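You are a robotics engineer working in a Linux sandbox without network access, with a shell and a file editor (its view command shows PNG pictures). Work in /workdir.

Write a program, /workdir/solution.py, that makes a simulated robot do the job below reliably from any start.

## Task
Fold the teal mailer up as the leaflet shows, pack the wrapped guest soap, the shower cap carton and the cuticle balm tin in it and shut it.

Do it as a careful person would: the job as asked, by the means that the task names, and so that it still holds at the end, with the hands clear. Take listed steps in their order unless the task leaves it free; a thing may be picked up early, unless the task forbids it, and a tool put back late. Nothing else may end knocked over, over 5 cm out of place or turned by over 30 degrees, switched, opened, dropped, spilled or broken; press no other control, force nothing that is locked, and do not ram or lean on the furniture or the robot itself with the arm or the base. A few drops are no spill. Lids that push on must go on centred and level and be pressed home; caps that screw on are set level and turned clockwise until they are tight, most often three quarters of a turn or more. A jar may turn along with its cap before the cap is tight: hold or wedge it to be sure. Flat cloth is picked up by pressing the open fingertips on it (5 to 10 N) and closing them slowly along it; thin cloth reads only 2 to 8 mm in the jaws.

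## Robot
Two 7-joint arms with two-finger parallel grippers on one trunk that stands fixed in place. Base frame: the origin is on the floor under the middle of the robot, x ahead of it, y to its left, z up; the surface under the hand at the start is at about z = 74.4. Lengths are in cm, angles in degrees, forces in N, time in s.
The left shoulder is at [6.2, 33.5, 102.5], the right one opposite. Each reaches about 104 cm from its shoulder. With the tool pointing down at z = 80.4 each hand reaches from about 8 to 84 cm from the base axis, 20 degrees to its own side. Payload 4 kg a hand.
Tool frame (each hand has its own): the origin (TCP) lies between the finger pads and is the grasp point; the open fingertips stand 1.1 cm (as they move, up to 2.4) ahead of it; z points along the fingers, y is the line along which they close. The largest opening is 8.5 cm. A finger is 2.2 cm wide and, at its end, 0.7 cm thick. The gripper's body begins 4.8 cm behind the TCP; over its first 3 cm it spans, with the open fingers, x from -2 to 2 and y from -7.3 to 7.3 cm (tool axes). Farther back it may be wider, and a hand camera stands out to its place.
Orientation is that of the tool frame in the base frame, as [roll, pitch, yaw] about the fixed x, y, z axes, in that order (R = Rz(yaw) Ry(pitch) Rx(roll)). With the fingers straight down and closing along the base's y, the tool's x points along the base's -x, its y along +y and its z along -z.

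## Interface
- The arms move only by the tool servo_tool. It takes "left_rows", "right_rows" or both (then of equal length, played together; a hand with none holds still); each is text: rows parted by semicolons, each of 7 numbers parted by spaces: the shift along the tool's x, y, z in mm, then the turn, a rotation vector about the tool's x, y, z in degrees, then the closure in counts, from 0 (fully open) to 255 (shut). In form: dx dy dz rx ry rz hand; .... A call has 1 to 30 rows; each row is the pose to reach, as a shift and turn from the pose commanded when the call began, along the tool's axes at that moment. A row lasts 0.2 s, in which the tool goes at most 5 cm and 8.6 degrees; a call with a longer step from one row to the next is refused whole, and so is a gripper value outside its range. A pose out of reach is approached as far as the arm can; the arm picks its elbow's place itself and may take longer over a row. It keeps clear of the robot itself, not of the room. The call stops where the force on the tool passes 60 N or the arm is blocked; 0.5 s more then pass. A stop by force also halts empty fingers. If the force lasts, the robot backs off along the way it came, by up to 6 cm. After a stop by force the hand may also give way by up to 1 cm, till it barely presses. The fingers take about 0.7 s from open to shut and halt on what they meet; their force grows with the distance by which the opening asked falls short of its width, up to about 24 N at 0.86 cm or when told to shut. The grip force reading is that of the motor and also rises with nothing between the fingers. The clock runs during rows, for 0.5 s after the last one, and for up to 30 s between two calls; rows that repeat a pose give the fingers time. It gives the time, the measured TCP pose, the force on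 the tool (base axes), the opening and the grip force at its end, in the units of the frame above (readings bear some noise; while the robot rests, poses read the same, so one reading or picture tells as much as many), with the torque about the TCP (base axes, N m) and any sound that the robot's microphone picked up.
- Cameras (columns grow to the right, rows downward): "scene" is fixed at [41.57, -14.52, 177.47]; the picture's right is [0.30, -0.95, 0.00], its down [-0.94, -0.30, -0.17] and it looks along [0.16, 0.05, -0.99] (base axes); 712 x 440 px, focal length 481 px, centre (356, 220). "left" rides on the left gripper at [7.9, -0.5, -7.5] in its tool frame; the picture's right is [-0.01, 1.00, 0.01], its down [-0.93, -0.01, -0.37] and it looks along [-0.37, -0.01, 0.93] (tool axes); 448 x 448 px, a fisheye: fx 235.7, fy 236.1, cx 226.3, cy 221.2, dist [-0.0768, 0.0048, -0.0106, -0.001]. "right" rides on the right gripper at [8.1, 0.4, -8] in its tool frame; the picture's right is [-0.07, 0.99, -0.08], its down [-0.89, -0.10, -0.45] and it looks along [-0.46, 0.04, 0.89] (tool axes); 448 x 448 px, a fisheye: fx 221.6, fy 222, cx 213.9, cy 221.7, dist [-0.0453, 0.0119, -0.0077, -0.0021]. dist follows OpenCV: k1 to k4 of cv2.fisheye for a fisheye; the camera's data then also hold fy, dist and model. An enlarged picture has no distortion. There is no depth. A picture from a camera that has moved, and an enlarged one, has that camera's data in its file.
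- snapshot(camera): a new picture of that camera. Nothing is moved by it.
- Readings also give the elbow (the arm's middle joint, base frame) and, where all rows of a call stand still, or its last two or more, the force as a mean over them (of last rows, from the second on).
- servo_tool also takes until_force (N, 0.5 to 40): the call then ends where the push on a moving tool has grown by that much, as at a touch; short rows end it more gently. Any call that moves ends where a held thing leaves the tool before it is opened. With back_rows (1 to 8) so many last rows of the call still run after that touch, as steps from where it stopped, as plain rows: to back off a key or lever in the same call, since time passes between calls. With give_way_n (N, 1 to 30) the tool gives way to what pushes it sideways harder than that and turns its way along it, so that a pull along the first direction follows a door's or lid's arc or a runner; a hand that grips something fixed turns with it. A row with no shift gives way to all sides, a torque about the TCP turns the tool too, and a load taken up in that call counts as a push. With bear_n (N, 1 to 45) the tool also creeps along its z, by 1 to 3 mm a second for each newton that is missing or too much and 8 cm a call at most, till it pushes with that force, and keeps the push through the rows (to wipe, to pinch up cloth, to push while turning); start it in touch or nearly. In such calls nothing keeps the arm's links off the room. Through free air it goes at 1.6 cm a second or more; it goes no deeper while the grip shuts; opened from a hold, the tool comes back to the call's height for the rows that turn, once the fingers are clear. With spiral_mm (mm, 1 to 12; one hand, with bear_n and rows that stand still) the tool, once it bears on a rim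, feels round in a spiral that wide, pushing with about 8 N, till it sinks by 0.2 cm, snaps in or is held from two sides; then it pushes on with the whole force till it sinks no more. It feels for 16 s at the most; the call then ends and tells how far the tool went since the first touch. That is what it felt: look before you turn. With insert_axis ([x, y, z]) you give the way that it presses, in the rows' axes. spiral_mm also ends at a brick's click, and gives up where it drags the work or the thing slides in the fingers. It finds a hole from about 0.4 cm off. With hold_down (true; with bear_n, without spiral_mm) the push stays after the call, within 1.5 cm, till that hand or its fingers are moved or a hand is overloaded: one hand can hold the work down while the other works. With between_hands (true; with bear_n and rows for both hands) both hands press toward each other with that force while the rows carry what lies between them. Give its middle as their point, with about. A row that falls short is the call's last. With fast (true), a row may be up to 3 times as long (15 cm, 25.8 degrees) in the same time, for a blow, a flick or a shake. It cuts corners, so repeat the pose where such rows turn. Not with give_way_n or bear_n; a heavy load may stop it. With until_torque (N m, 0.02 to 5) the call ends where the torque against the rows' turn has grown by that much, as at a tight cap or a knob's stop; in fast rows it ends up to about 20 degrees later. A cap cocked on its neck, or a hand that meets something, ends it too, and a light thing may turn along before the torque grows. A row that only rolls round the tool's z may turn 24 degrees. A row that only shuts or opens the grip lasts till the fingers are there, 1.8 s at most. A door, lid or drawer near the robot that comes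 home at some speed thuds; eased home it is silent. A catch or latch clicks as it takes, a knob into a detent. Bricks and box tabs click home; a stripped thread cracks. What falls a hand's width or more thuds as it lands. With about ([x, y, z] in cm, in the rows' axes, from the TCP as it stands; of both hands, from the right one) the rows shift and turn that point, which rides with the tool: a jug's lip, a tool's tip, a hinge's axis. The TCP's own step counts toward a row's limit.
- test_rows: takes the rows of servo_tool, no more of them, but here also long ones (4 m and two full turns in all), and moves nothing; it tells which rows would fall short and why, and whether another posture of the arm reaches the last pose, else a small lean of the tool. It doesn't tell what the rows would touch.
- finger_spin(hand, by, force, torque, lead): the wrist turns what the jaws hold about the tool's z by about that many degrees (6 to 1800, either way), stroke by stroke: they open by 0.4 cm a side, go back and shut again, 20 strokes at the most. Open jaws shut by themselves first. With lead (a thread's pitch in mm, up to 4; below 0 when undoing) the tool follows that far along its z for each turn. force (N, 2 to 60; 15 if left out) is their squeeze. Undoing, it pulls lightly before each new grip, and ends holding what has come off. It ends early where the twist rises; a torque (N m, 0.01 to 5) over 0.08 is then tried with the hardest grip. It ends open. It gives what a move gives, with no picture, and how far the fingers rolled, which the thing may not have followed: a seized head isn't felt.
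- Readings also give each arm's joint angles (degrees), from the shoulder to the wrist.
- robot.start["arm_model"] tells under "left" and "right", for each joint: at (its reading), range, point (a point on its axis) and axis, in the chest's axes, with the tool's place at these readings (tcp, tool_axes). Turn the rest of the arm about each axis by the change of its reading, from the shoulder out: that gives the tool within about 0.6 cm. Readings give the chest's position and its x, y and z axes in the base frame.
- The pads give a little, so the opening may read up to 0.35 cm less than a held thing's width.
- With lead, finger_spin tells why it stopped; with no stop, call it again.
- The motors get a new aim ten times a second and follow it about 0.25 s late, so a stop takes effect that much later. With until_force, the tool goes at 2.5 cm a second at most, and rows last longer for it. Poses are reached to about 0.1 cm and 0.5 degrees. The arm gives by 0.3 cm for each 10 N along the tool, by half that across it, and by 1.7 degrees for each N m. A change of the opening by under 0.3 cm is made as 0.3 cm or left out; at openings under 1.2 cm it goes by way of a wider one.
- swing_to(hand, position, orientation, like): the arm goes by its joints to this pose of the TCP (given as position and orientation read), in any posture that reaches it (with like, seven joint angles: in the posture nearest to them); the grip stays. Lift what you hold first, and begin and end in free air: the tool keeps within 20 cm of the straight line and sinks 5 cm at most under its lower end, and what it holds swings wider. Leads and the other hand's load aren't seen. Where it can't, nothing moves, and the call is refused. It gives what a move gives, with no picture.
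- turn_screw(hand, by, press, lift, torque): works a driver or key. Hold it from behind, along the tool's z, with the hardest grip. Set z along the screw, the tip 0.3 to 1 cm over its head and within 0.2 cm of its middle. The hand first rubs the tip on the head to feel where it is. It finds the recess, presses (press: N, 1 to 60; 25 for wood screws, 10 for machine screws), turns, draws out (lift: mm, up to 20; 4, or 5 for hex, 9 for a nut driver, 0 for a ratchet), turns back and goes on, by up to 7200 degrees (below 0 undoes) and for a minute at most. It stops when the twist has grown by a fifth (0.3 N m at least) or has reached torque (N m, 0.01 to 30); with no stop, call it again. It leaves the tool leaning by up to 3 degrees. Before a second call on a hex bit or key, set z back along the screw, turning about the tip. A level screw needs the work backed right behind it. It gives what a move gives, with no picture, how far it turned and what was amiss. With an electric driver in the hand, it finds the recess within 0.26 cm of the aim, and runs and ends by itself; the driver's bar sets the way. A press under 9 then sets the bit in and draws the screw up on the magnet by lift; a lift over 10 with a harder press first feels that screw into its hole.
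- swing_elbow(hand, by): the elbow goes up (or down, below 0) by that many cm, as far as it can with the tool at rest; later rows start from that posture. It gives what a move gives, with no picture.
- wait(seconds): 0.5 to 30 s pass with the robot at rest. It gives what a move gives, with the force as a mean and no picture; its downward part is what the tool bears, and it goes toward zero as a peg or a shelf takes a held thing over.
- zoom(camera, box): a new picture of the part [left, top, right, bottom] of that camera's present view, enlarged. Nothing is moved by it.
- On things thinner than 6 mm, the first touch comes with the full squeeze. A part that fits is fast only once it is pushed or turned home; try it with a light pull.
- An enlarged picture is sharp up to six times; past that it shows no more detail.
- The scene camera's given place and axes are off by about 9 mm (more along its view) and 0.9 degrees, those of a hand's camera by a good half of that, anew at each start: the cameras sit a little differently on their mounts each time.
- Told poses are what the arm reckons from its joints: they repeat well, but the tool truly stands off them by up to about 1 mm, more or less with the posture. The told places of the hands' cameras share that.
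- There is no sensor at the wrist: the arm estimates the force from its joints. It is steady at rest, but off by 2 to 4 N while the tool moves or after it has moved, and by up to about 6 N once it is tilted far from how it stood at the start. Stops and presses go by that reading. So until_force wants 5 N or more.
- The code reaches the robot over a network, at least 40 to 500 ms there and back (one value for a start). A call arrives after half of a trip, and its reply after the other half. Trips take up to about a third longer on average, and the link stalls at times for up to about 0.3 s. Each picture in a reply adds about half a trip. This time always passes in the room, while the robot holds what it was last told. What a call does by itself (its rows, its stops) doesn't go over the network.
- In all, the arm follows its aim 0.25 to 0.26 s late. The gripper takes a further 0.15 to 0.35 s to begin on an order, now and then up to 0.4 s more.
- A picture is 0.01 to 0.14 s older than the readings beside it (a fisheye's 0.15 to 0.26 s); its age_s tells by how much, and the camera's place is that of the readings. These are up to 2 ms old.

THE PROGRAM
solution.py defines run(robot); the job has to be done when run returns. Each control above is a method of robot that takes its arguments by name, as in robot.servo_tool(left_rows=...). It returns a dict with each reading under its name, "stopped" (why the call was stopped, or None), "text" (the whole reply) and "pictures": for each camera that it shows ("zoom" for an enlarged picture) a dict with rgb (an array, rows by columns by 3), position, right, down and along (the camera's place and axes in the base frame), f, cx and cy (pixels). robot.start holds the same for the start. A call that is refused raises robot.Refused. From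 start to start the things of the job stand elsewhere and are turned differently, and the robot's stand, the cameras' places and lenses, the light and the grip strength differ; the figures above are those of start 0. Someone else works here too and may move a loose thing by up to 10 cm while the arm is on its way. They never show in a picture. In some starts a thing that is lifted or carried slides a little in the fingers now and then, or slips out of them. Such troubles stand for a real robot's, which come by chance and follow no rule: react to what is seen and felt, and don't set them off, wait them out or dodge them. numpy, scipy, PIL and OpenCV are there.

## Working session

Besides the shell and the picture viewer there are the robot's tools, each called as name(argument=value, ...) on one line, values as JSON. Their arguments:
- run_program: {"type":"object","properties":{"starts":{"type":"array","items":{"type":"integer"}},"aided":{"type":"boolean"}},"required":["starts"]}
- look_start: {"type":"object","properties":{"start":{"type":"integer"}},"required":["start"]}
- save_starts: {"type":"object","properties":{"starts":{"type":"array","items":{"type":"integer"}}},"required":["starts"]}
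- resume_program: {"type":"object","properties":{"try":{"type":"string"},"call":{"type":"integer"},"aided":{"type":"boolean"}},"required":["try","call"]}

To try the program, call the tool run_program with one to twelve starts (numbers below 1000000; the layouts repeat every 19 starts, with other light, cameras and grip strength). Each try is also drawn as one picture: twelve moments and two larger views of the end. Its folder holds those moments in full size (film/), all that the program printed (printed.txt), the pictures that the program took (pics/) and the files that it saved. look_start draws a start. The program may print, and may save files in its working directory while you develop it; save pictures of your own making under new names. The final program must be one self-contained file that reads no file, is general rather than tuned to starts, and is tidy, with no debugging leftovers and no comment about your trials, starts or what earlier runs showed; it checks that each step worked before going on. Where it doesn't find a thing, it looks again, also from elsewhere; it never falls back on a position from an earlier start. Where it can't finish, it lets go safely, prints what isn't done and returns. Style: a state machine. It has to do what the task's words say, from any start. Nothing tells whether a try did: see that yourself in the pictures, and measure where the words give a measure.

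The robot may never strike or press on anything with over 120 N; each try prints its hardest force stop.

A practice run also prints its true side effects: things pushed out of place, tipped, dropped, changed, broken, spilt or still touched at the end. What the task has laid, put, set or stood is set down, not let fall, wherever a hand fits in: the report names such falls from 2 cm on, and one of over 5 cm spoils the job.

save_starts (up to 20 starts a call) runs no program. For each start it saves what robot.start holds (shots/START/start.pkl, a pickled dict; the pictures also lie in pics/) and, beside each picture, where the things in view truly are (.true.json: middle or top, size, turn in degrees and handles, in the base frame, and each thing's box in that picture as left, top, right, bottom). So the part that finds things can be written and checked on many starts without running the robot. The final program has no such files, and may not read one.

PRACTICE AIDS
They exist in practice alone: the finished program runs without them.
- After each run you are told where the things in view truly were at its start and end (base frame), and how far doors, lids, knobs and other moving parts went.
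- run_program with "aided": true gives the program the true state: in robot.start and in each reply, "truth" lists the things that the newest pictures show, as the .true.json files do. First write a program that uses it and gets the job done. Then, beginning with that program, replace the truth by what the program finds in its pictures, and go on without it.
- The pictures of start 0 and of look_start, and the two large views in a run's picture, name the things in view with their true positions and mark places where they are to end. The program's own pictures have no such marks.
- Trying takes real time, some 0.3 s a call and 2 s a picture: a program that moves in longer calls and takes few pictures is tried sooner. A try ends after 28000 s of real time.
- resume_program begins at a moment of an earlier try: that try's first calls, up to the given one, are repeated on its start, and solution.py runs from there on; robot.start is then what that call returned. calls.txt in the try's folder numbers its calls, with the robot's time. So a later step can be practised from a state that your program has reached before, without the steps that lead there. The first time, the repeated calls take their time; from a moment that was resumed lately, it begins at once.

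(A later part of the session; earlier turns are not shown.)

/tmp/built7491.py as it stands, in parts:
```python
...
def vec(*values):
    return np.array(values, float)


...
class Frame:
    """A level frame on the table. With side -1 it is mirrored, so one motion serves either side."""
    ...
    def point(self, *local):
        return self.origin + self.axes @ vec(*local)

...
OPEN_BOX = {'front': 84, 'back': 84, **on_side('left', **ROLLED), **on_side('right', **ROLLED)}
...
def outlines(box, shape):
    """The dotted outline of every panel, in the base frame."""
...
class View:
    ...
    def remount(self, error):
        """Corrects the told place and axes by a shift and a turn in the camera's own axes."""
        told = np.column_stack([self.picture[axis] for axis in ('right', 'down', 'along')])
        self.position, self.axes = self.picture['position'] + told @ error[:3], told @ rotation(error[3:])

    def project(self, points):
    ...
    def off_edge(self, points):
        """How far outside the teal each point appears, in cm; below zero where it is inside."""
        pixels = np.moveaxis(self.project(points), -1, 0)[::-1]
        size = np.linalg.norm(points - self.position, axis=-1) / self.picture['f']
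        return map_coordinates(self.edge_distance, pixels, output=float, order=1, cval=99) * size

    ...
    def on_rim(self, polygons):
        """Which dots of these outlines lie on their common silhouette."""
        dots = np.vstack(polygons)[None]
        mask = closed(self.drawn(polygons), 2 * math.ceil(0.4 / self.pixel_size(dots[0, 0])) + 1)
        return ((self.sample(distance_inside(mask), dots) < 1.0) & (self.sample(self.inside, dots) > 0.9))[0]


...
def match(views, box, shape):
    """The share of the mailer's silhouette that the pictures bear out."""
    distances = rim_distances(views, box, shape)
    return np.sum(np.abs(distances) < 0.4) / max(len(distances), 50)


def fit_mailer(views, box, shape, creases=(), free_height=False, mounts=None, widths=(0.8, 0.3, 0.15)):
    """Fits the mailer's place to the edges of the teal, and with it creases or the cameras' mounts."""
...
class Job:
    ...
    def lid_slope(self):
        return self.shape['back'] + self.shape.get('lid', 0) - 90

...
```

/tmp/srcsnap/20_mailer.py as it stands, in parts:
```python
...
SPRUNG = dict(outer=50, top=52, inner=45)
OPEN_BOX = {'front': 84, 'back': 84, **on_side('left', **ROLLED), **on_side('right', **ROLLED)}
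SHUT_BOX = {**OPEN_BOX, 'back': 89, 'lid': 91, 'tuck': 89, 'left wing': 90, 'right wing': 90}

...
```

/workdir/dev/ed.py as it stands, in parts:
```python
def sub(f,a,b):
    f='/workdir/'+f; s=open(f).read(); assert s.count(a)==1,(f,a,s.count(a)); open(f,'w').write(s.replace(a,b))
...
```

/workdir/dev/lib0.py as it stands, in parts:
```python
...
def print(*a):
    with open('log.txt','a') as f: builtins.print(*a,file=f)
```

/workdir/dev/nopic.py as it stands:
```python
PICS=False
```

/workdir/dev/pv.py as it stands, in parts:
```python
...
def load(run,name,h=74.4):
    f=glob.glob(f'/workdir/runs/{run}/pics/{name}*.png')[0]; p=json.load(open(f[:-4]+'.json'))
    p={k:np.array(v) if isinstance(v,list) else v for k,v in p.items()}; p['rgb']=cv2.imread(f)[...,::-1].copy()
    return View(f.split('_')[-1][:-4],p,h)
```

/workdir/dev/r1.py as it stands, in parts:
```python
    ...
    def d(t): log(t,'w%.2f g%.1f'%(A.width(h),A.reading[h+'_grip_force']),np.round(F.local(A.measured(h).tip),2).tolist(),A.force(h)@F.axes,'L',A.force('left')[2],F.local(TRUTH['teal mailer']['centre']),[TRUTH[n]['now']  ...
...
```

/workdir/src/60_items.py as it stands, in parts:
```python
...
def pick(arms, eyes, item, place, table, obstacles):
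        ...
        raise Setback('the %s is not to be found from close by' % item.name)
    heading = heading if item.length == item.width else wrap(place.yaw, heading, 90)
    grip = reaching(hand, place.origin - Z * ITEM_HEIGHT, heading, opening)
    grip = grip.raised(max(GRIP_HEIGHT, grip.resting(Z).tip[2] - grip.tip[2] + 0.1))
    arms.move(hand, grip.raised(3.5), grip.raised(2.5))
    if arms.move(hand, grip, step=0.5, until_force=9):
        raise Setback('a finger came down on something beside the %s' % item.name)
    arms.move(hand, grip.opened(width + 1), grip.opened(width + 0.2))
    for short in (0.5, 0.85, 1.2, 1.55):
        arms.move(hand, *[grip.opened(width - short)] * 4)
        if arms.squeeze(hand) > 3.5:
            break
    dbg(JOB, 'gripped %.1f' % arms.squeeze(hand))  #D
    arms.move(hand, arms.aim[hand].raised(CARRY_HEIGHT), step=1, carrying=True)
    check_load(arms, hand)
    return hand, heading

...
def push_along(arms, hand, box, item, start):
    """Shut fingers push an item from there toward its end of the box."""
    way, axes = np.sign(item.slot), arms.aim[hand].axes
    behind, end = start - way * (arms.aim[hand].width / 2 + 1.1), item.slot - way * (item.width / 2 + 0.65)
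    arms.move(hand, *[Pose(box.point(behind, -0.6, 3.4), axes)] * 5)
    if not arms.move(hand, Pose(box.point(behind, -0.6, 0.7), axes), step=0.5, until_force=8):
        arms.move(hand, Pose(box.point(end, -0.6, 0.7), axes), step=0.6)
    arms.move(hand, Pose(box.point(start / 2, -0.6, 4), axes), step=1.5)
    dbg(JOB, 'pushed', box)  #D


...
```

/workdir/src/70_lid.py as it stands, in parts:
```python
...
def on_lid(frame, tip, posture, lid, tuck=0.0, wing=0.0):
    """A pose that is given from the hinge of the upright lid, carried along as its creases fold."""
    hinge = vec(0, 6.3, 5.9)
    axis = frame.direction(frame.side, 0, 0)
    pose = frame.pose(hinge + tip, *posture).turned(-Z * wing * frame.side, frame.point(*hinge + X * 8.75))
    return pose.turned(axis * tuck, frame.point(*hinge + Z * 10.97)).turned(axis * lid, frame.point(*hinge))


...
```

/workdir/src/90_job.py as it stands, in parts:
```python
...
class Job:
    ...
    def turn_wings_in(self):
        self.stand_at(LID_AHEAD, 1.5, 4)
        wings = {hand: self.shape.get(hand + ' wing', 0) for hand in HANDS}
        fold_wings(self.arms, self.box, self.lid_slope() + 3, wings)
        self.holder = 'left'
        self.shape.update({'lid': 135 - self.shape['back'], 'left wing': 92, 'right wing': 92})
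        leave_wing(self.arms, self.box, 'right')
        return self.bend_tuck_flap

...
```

```bash
cd /workdir; grep -hE "^(set down|pushed|shut|gripped)" runs/042_start2/log.txt runs/042_start3/log.txt | sed -E 's/ [a-z]{1,3}=-?[0-9]+//g' | cut -c1-260; grep -E "^(set down|pushed)" /tmp/o.txt | sed -E 's/ [a-z]{1,3}=-?[0-9]+//g' | cut -c1-260; sed -n '/== pack/,$p' runs/042_start3/log.txt | grep -vE "^(set down|pushed|gripped|  item)" | cut -c1-300
```

```text
gripped 22.2 #39 |l[37.5 -5.1 26.5] F[ 0 0 -1] w0.00 |r[-13.7 33.9 0.5] F[-1 0 -1] w4.51 |M[0.2 0. 0.1] 0 0
gripped 11.1 #63 |l[ 22.7 -22.3 0.5] F[ 0 0 -2] w3.55 |r[-5.1 34.2 26.4] F[ 0 -1 0] w5.80 |M[0.2 0. 0.1] 0 0
gripped 18.8 #84 |l[37.4 -5.3 26.5] F[ 0 1 -1] w4.88 |r[-25.1 6.4 0.9] F[-2 0 0] w3.89 |M[0.1 0. 0.1] 0 0
gripped 22.1 #364 |l[-28.8 0.7 26.4] F[0 0 0] w2.48 |r[35.5 10.3 0.6] F[ 2 1 -1] w4.49 |M[-0.1 -0. 0.1] -0 0
set down #374 |l[-28.8 0.4 26.4] F[0 0 0] w2.48 |r[ 2.3 -0.6 0.8] F[2 0 0] w5.80 |M[-0.1 0. 0.1] 0 0 wra[ 2.3 -1. 1. ] -3
pushed #379 |l[-28.8 0.4 26.4] F[-1 0 0] w2.48 |r[ 1.2 -0.6 4.1] F[1 0 0] w0.00 |M[-0.1 0. 0.1] 0 0 wra[ 6. -1. 1.] -4
gripped 11.2 #405 |l[-36.7 18.7 0.6] F[-1 0 0] w3.55 |r[29.2 0.7 26.5] F[1 0 1] w8.50 |M[-0.1 0. 0.1] 0 0
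set down #415 |l[-2.6 -0.6 0.7] F[1 1 1] w4.88 |r[29.2 0.3 26.5] F[1 1 2] w8.50 |M[-0.1 -0. 0.1] -1 0 wra[ 6. -1.2 1. ] -5 sho[-2.6 -0.5 1. ] 2
pushed #420 |l[-1.4 -0.6 4. ] F[ 1 0 -2] w0.00 |r[29.2 0.3 26.5] F[0 1 2] w8.50 |M[-0.1 -0. 0.1] -1 0 wra[ 6. -1.2 1. ] -5 sho[-6.1 -0.5 1. ] 4
gripped 18.4 #446 |l[-28.8 0.7 26.4] F[0 0 0] w0.00 |r[34.3 25.2 0.6] F[ 2 1 -1] w3.76 |M[-0.1 -0. 0.1] -0 0
gripped 17.4 #475 |l[-28.8 0.7 26.4] F[1 1 0] w0.00 |r[27.1 3.3 0.5] F[1 1 0] w3.72 |M[-0.1 0. 0.1] -0 0
set down #485 |l[-28.8 0.8 26.4] F[ 0 0 -1] w0.00 |r[-0.4 -0.5 0.8] F[ 1 1 -1] w5.04 |M[-0.1 0. 0.1] -1 0 wra[ 6. -1.2 1. ] -5 sho[-6.1 -0.5 1. ] 3 cut[-0.4 -0.8 1. ] 27
shut #536 |l[-9.9 0.1 5.8] F[ 1 2 10] w5.08 |r[ 2.4 -2.9 14.7] F[ 1 1 -1] w5.88 |M[0.2 0.9 0.1] -0 0 wra[ 6.3 -0.2 1. ] -4 sho[-6. -0.1 1. ] 6 cut[-0.2 -0.2 1. ] 30
gripped 4.3 #38 |l[-24.6 -20.3 24.5] F[-2 2 -1] w0.00 |r[23.8 23.9 0.5] F[ 0 0 -1] w4.00 |M[ 0.1 -0. 0.1] 0 0
gripped 11.3 #62 |l[-35.2 -20.5 0.5] F[-1 1 -2] w3.52 |r[22.2 13.8 24.5] F[1 1 0] w5.36 |M[ 0.1 -0. 0.1] 0 0
gripped 5.2 #240 |l[-29. 0.5 24.5] F[ 1 1 -2] w2.48 |r[43.9 8. 0.5] F[0 0 1] w4.00 |M[ 0.2 -0.1 0.1] -0 0
set down #250 |l[-29.1 0.4 24.5] F[-1 1 -2] w2.48 |r[ 2.3 -0.5 0.5] F[1 1 2] w5.36 |M[ 0.1 -0.1 0.1] 0 0 wra[ 2.3 -1. 1. ] -3
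pushed #255 |l[-29.1 0.4 24.5] F[-1 1 -2] w2.48 |r[ 1.1 -0.7 3.9] F[2 0 0] w0.00 |M[ 0.1 -0.1 0.1] 0 0 wra[ 5.7 -1. 1. ] -4
gripped 10.9 #281 |l[-44.9 14.5 0.4] F[-1 0 -4] w3.52 |r[28.9 0.4 24.6] F[0 1 0] w8.48 |M[ 0.2 -0.1 0.1] -0 0
set down #291 |l[-2.5 -0.8 0.7] F[1 2 0] w4.88 |r[29. 0.3 24.6] F[ 1 1 -1] w8.48 |M[ 0.3 -0.1 0.1] -0 0 wra[ 5.9 -1. 1. ] -4 sho[-2.5 -1.2 1. ] 3
pushed #296 |l[-1.2 -0.8 4.1] F[ 1 1 -3] w0.00 |r[29. 0.3 24.6] F[2 0 0] w8.48 |M[ 0.3 -0.1 0.1] -0 0 wra[ 5.9 -1. 1. ] -4 sho[-5.9 -1.3 1. ] 4
gripped 19.5 #322 |l[-29. 0.5 24.5] F[ 0 1 -2] w0.00 |r[33.8 16.9 0.5] F[-1 1 2] w4.16 |M[ 0.2 -0.1 0.1] -0 0
set down #332 |l[-28.9 1.8 24.5] F[ 2 1 -1] w0.00 |r[-0.3 -0.7 0.8] F[0 1 1] w5.45 |M[ 0.2 -0.4 0.1] -3 0 wra[ 5.8 -1.6 1. ] -6 sho[-6.2 -1.2 1. ] 1 cut[-0.2 -1.1 1. ] 78
shut #383 |l[-10.1 0.2 5.7] F[1 1 7] w5.08 |r[ 2.5 -2.9 14.6] F[1 1 1] w6.12 |M[0.1 1.2 0.1] -0 0 wra[ 6. -0.4 1. ] -5 sho[-6.4 -0.5 1. ] 6 cut[-0.2 -0.1 1. ] 80
set down #249 |l[-29. -0.1 25. ] F[0 0 0] w3.50 |r[ 2.2 -0.6 0.7] F[0 0 0] w5.20 |M[ 0. -0. 0.1] 0 0 wra[ 2.2 -0.7 1.1] -3  >> r.pad0/wgs:6 r.pad1/wgs:6
pushed #254 |l[-29. -0.1 25. ] F[0 0 0] w3.50 |r[ 1.1 -0.6 4. ] F[0 0 0] w0.00 |M[ 0. -0. 0.1] 0 0 wra[ 4.9 -0.8 1.1] -3  >> base/wgs:2 r.pad1/wgs:1
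set down #290 |l[-29. -0. 25.] F[0 0 0] w3.50 |r[-2.6 -0.6 0.7] F[0 0 0] w4.90 |M[ 0. -0. 0.1] -0 0 wra[ 4.9 -0.8 1.1] -3 sho[-2.6 -0.7 1.1] -3  >> r.pad0/scc:14 r.pad1/scc:14
pushed #295 |l[-29. -0. 25.] F[0 0 0] w3.50 |r[-1.3 -0.6 4. ] F[0 0 0] w0.00 |M[ 0. -0. 0.1] -0 0 wra[ 4.9 -0.8 1.1] -3 sho[-5.4 -0.6 1.1] -3  >> base/scc:2 r.pad0/scc:1
set down #331 |l[-0.3 -0.6 0.7] F[0 0 0] w5.40 |r[29. -0.1 25. ] F[0 0 0] w8.50 |M[ 0. -0. 0.1] -0 0 wra[ 5.1 -0.8 1.1] -3 sho[-5.5 -0.6 1.1] -2 cut[-0.3 -0.6 1. ] -57  >> l.pad0/cbt:17 l.pad1/cbt:17
== pack #213
fit #221 t=448 r=751 [46.6 0. 74.9] -89.6 match 0.62 |M[ 0.2 -0.1 0.1] -0.4 liw=92 low=90 lwt=88 rbe=90 rfe=90 riw=93 rlw=1 row=90 rwt=88
fit #230 t=463 r=762 [46.6 -0. 74.9] -89.9 match 0.62 |M[ 0.2 -0.1 0.1] -0.1 liw=92 low=90 lwt=88 rbe=90 rfe=90 riw=93 rlw=1 row=90 rwt=88
fit #246 t=491 r=786 [46.6 -0.1 74.9] -90.0 match 0.64 |M[ 0.1 -0.1 0.1] 0.0 bw=89 fw=90 lwt=88 rbe=90 rfe=90 riw=93 rlw=1 row=90 rwt=88
== pack #256
fit #262 t=522 r=810 [46.6 0. 74.9] -90.0 match 0.62 |M[ 0.2 -0.1 0.1] 0.0 liw=92 low=90 lwt=88 rbe=90 rfe=90 riw=93 rlw=1 row=90 rwt=88
fit #271 t=537 r=819 [46.6 0. 74.9] -89.9 match 0.62 |M[ 0.2 -0.1 0.1] -0.1 liw=92 low=90 lwt=88 rbe=90 rfe=90 riw=93 rlw=1 row=90 rwt=88
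fit #287 t=559 r=836 [46.6 0.1 74.9] -89.8 match 0.46 |M[ 0.3 -0.1 0.1] -0.2 bw=89 fw=90 lbe=90 lfe=90 liw=92 low=90 lwt=88 rlw=1 rwt=88
== pack #297
fit #303 t=587 r=858 [46.6 0. 74.9] -89.9 match 0.62 |M[ 0.2 -0.1 0.1] -0.1 lbe=90 lfe=90 liw=92 low=90 lwt=88 rbe=90 rfe=90 riw=93 rlw=1 row=90 rwt=88
fit #312 t=602 r=870 [46.6 0. 74.9] -89.9 match 0.61 |M[ 0.2 -0.1 0.1] -0.1 liw=92 low=90 lwt=88 rbe=90 rfe=90 riw=93 rlw=1 row=90 rwt=88
fit #328 t=622 r=888 [46.9 0. 74.9] -86.7 match 0.64 |M[ 0.2 -0.4 0.1] -3.3 bw=89 fw=90 lwt=88 rbe=90 rfe=90 riw=93 rlw=1 row=90 rwt=88
== pack #334
fit #340 t=643 r=906 [46.6 0. 74.9] -89.9 match 0.60 |M[ 0.2 -0.1 0.1] -0.1 liw=92 low=90 lwt=88 rbe=90 rfe=90 riw=93 rlw=1 row=90 rwt=88
== turn_wings_in #343
fit #349 t=659 r=917 [46.6 0. 74.9] -89.9 match 0.61 |M[ 0.2 -0.1 0.1] -0.1 liw=92 low=90 lwt=88 rbe=90 rfe=90 riw=93 rlw=1 row=90 rwt=88
fit #358 t=675 r=934 [57. 0. 74.9] -89.7 match 0.62 |M[ 0.2 -0.3 0.1] -0.3 lbe=90 lfe=90 liw=92 low=90 lwt=88 rbe=90 rfe=90 riw=93 rlw=1 row=90 rwt=88
wings taken #361 t=685 |l[-11.7 6.8 13. ] F[ 2 1 -3] w0.20 |r[11.7 6.6 13. ] F[1 0 1] w0.20 |M[0.2 0.7 0.1] -0 0 lbe=90 low=90 lwt=88 l=-2 rbe=90 riw=93 row=90 rwt=88
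wings in #362 t=691 |l[-8.3 -0.7 9. ] F[ 0 -1 -2] w0.20[ 26 38 -23 122 111 44 -151] |r[ 8.3 -0.9 9. ] F[0 2 3] w0.20[ 26 38 -23 122 111 44 -150] |M[-0.2 0.9 0.2] -1 1 liw=92 llw=100 low=90 lwt=88 l=43 rfe=90 riw=93 rlw=96 row=90 rwt=88
released #363 t=694 |l[-8.3 -0.7 9. ] F[ 0 -1 -4] w0.20 |r[16.3 -1. 8.9] F[-1 0 3] w1.48 |M[-0.1 1.2 0.1] -0 1 lbe=90 liw=92 llw=98 low=90 lwt=88 l=42 rfe=90 rlw=88 row=90 rwt=88
== bend_tuck_flap #363
tuck taken #367 t=712 |l[-8.3 -0.7 8.9] F[-1 -1 -3] w0.20 |r[ 5.6 -3.1 15.6] F[3 1 0] w0.20 |M[-0.1 1.1 0.1] -0 0 fw=89 lbe=90 liw=92 llw=99 low=90 lwt=88 l=44 rfe=90 rlw=88 rwt=88
released #368 t=715 |l[-16.3 -0.7 9. ] F[-1 -1 -3] w1.48 |r[ 5.6 -3.1 15.6] F[3 0 0] w0.20 |M[-0.1 1. 0.1] -0 0 lbe=90 liw=92 llw=88 low=90 lwt=88 l=43 rfe=90 riw=93 rlw=88 rwt=88
rim #373 t=730 |l[-10.2 0.1 5.7] F[1 0 7] w5.04 |r[ 5.6 -3.1 15.6] F[ 3 1 -1] w0.20 |M[0. 1. 0.1] -0 0 fw=90 lbe=90 liw=92 llw=88 low=90 lwt=88 l=43 rfe=90 rlw=88 rwt=88
tuck bent #374 t=736 |l[-10.2 0.2 5.7] F[0 1 8] w5.08[ 7 44 -11 88 -14 44 84] |r[ 5.6 -2.7 12.1] F[3 1 0] w0.32[-19 76 -17 98 -81 82 127] |M[0. 1.4 0.2] 1 1 lbe=90 liw=92 llw=88 low=90 lwt=88 rfe=90 riw=93 rlw=88 row=90 rwt=88 tf=88
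tuck free #375 t=740 |l[-10.1 0.2 5.7] F[1 1 7] w5.08 |r[11.5 -5.4 13.2] F[ 2 1 -1] w2.48 |M[0.1 1.2 0.1] -0 0 fw=90 lbe=90 liw=92 llw=88 low=90 lwt=88 l=43 rfe=90 rlw=88 row=90 rwt=88
== shut_lid #375
tuck under #379 t=757 |l[-10.1 0.2 5.7] F[1 1 7] w5.08 |r[ 2.5 -0.8 9.5] F[-1 -2 2] w4.52 |M[0.1 1.2 0.1] -0 0 fw=90 lbe=90 liw=92 llw=88 low=90 lwt=88 l=53 riw=92 rlw=88 rwt=88 tf=110
tuck in #380 t=761 |l[-10.1 0.2 5.7] F[1 1 7] w5.08[ 7 44 -11 88 -14 44 84] |r[ 2.5 -1.6 7.2] F[ 1 -1 5] w4.60[ 64 41 34 103 -15 21 -117] |M[0.1 1.2 0.1] -0 0 fw=90 lbe=90 liw=92 llw=88 low=90 lwt=88 l=69 rfe=90 rlw=88 rwt=88 tf=108
half #381 t=763 |l[-10.1 0.2 5.7] F[1 1 7] w5.08 |r[ 2.6 -2.7 7.2] F[-1 -1 4] w5.84 |M[0.1 1.2 0.1] -0 0 fw=89 lbe=90 liw=92 llw=89 low=90 lwt=88 l=77 rfe=90 rlw=88 rwt=88 tf=100
pressed #382 t=765 |l[-10.1 0.2 5.7] F[1 1 7] w5.08 |r[ 2.6 -2.9 6.6] F[2 2 4] w6.16 |M[0.1 1.2 0.1] -0 0 fw=89 lbe=90 liw=92 llw=89 low=90 lwt=88 l=91 rfe=90 rlw=88 rwt=88 tf=89
shut #383 t=766 |l[-10.1 0.2 5.7] F[1 1 7] w5.08 |r[ 2.5 -2.9 14.6] F[1 1 1] w6.12 |M[0.1 1.2 0.1] -0 0 bw=91 fw=89 lbe=90 liw=92 llw=89 low=90 lwt=88 l=91 rlw=88 rwt=88 tf=89 wra[ 6. -0.4 1. ] -5 sho[-6.4 -0.5 1. ] 6 cut[-0.2 -0.1 1. ] 80
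fit #391 t=783 r=1093 [58.5 0.1 74.9] -88.9 match 0.76 lid=90 tuck=90 |M[ 0.2 -0.3 0.1] -1.1 bw=91 fw=89 lbe=90 liw=92 llw=89 low=90 lwt=88 l=91 rbe=90 rfe=90 riw=92 rlw=88 row=90 rwt=88
```

```bash
cd /workdir; cat dev/pv.py; ls runs/042_start3/pics | tr '\n' ' ' | sed 's/[0-9]*_[a-z]*\.\(true\.\)\?json //g' | cut -c1-1800; cat dev/ed.py
```

```text
import sys,json,glob,pickle; sys.path[:0]=['/workdir','/workdir/dev']
from solution import *
def load(run,name,h=74.4):
    f=glob.glob(f'/workdir/runs/{run}/pics/{name}*.png')[0]; p=json.load(open(f[:-4]+'.json'))
    p={k:np.array(v) if isinstance(v,list) else v for k,v in p.items()}; p['rgb']=cv2.imread(f)[...,::-1].copy()
    return View(f.split('_')[-1][:-4],p,h)
000_left.png 000_right.png 000_scene.png 007_scene.png 008_left.png 009_right.png 013_left.png 014_right.png 018_left.png 019_right.png 034_scene.png 035_left.png 036_right.png 040_right.png 043_right.png 059_scene.png 060_left.png 061_right.png 065_left.png 068_left.png 072_left.png 088_scene.png 089_left.png 090_right.png 092_scene.png 093_left.png 094_right.png 108_scene.png 109_left.png 110_right.png 112_scene.png 113_left.png 114_right.png 132_scene.png 133_left.png 134_right.png 152_scene.png 153_left.png 169_scene.png 170_right.png 186_scene.png 187_left.png 197_scene.png 198_left.png 207_scene.png 208_left.png 209_right.png 224_scene.png 225_left.png 238_scene.png 239_right.png 255_scene.png 256_left.png 257_right.png 260_right.png 264_scene.png 265_left.png 266_right.png 269_right.png 272_right.png 281_scene.png 282_left.png 283_right.png 298_scene.png 299_left.png 300_right.png 303_right.png 307_scene.png 308_left.png 309_right.png 312_left.png 315_left.png 323_scene.png 324_left.png 325_right.png 339_scene.png 340_left.png 341_right.png 344_right.png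 348_scene.png 349_left.png 350_right.png 353_right.png 356_right.png 364_scene.png 365_left.png 366_right.png 376_scene.png 377_left.png 378_right.png 381_right.png 385_scene.png 386_left.png 387_right.png 394_scene.png 395_left.png 396_right.png 429_scene.png 430_left.png 431_right.png 
def sub(f,a,b):
    f='/workdir/'+f; s=open(f).read(); assert s.count(a)==1,(f,a,s.count(a)); open(f,'w').write(s.replace(a,b))
def span(f,a,b,new):
    f='/workdir/'+f; s=open(f).read(); i=s.index(a); j=s.index(b,i) if b else len(s); open(f,'w').write(s[:i]+new+s[j:])
C,V,S,W,I,L,J=('src/%s.py'%n for n in('10_core','30_vision','40_slide','50_walls','60_items','70_lid','90_job'))
```

```bash
cd /workdir; dev/B; cat > /tmp/t1.py <<'E'
import sys; sys.path.insert(0,'/workdir/dev')
from pv import *
S=pickle.load(open('/workdir/runs/042_start3/states.pkl','rb')); d=pickle.loads(S[256]); h=d['height']
vs=[load('042_start3',n,h) for n in('298','299','300')]
for v in vs: v.remount(d['mounts'][v.camera])
box=Frame(*d['box'])
for f,b,l in((84,84,0),(90,89,0),(90,89,-2),(90,91,0)):
    sh={**OPEN_BOX,'front':f,'back':b,'lid':l}; bx,s2=fit_mailer(vs,box,sh); print(f,b,l,bx.origin,bx.yaw,match(vs,bx,s2),[round(match([v],bx,s2),2) for v in vs])
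bx,s2=fit_mailer(vs,box,sh,('front','back','lid')); print(bx.origin,{k:round(s2[k]) for k in('front','back','lid')},match(vs,bx,s2))
ims=[]
for v in vs:
    im=cv2.resize(v.picture['rgb'][...,::-1].copy(),None,fx=3,fy=3,interpolation=cv2.INTER_CUBIC); P=outlines(bx,s2); D=np.vstack(P)[v.on_rim(P)]
    for p,o in zip(v.project(D),v.off_edge(D)): cv2.circle(im,tuple(int(x) for x in p*3+1),2,(0,255,0) if abs(o)<.4 else (0,0,255),-1)
    x,y=(v.project(bx.point(0,2,6))*3).astype(int); ims.append(cv2.getRectSubPix(im,(470,470),(int(x),int(y))))
cv2.imwrite('/workdir/dev/v.png',np.hstack(ims))
E
python3 /tmp/t1.py
```

```text
84 84 0 [4.65799726e+01 1.57094356e-02 7.48783957e+01] -90.06090538478894 0.6112600536193029 [np.float64(0.67), np.float64(0.58), np.float64(0.57)]
90 89 0 [4.66269812e+01 1.91966439e-02 7.48783957e+01] -90.45358738217868 0.9131652661064426 [np.float64(0.93), np.float64(0.82), np.float64(0.97)]
90 89 -2 [4.66322073e+01 6.43378836e-02 7.48783957e+01] -90.61445988904326 0.8435754189944135 [np.float64(0.84), np.float64(0.81), np.float64(0.88)]
90 91 0 [ 4.67675953e+01 -1.30999254e-02  7.48783957e+01] -89.57544497559059 0.8623595505617978 [np.float64(0.85), np.float64(0.95), np.float64(0.79)]
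[4.65969097e+01 1.50518664e-02 7.48783957e+01] {'front': 93, 'back': 87, 'lid': 2} 0.906158357771261
```

View /workdir/dev/v.png

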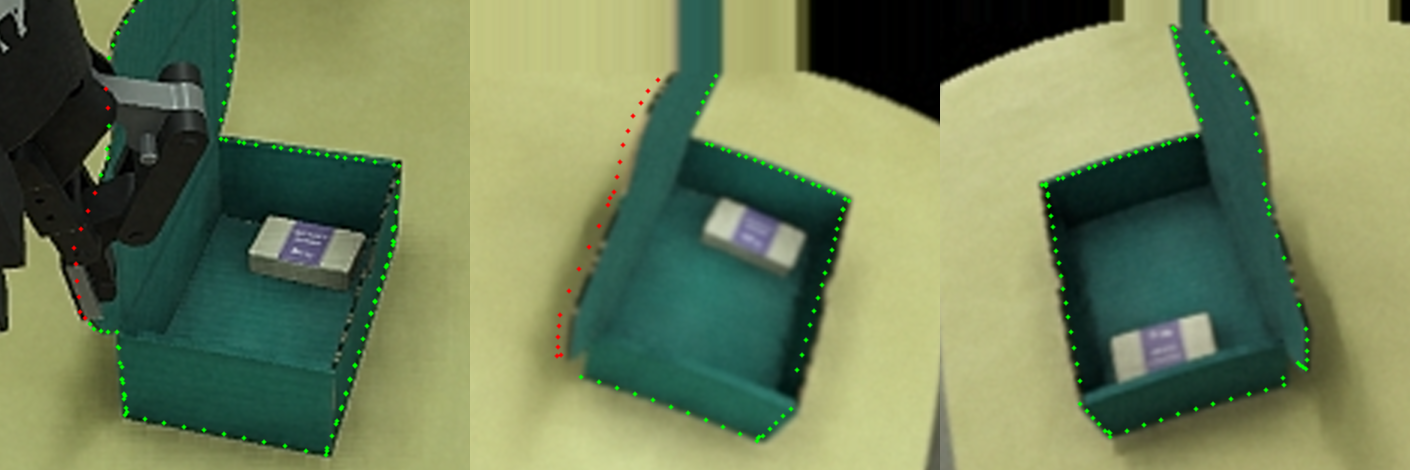

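```bash
cd /workdir/dev && python3 - <<'E'
from ed import *
sub('src/20_mailer.py',"{'front': 84, 'back': 84,","{'front': 90, 'back': 89,")
sub('src/20_mailer.py',"{**OPEN_BOX, 'back': 89, 'lid': 91,","{**OPEN_BOX, 'lid': 91,")
sub(L,"hinge = vec(0, 6.3, 5.9)","hinge = vec(0, 5.6, 5.9)")
sub(J,"self.lid_slope() + 3, wings)","self.lid_slope(), wings)")
sub(I,"item.width / 2 + 0.65)","item.width / 2 + 1.3)")
sub(I,"for short in (0.5, 0.85, 1.2, 1.55)","for short in (0.4, 0.75, 1.1, 1.45)")
E
cd ..; dev/B nopic.py
```

```text
(no output)
```

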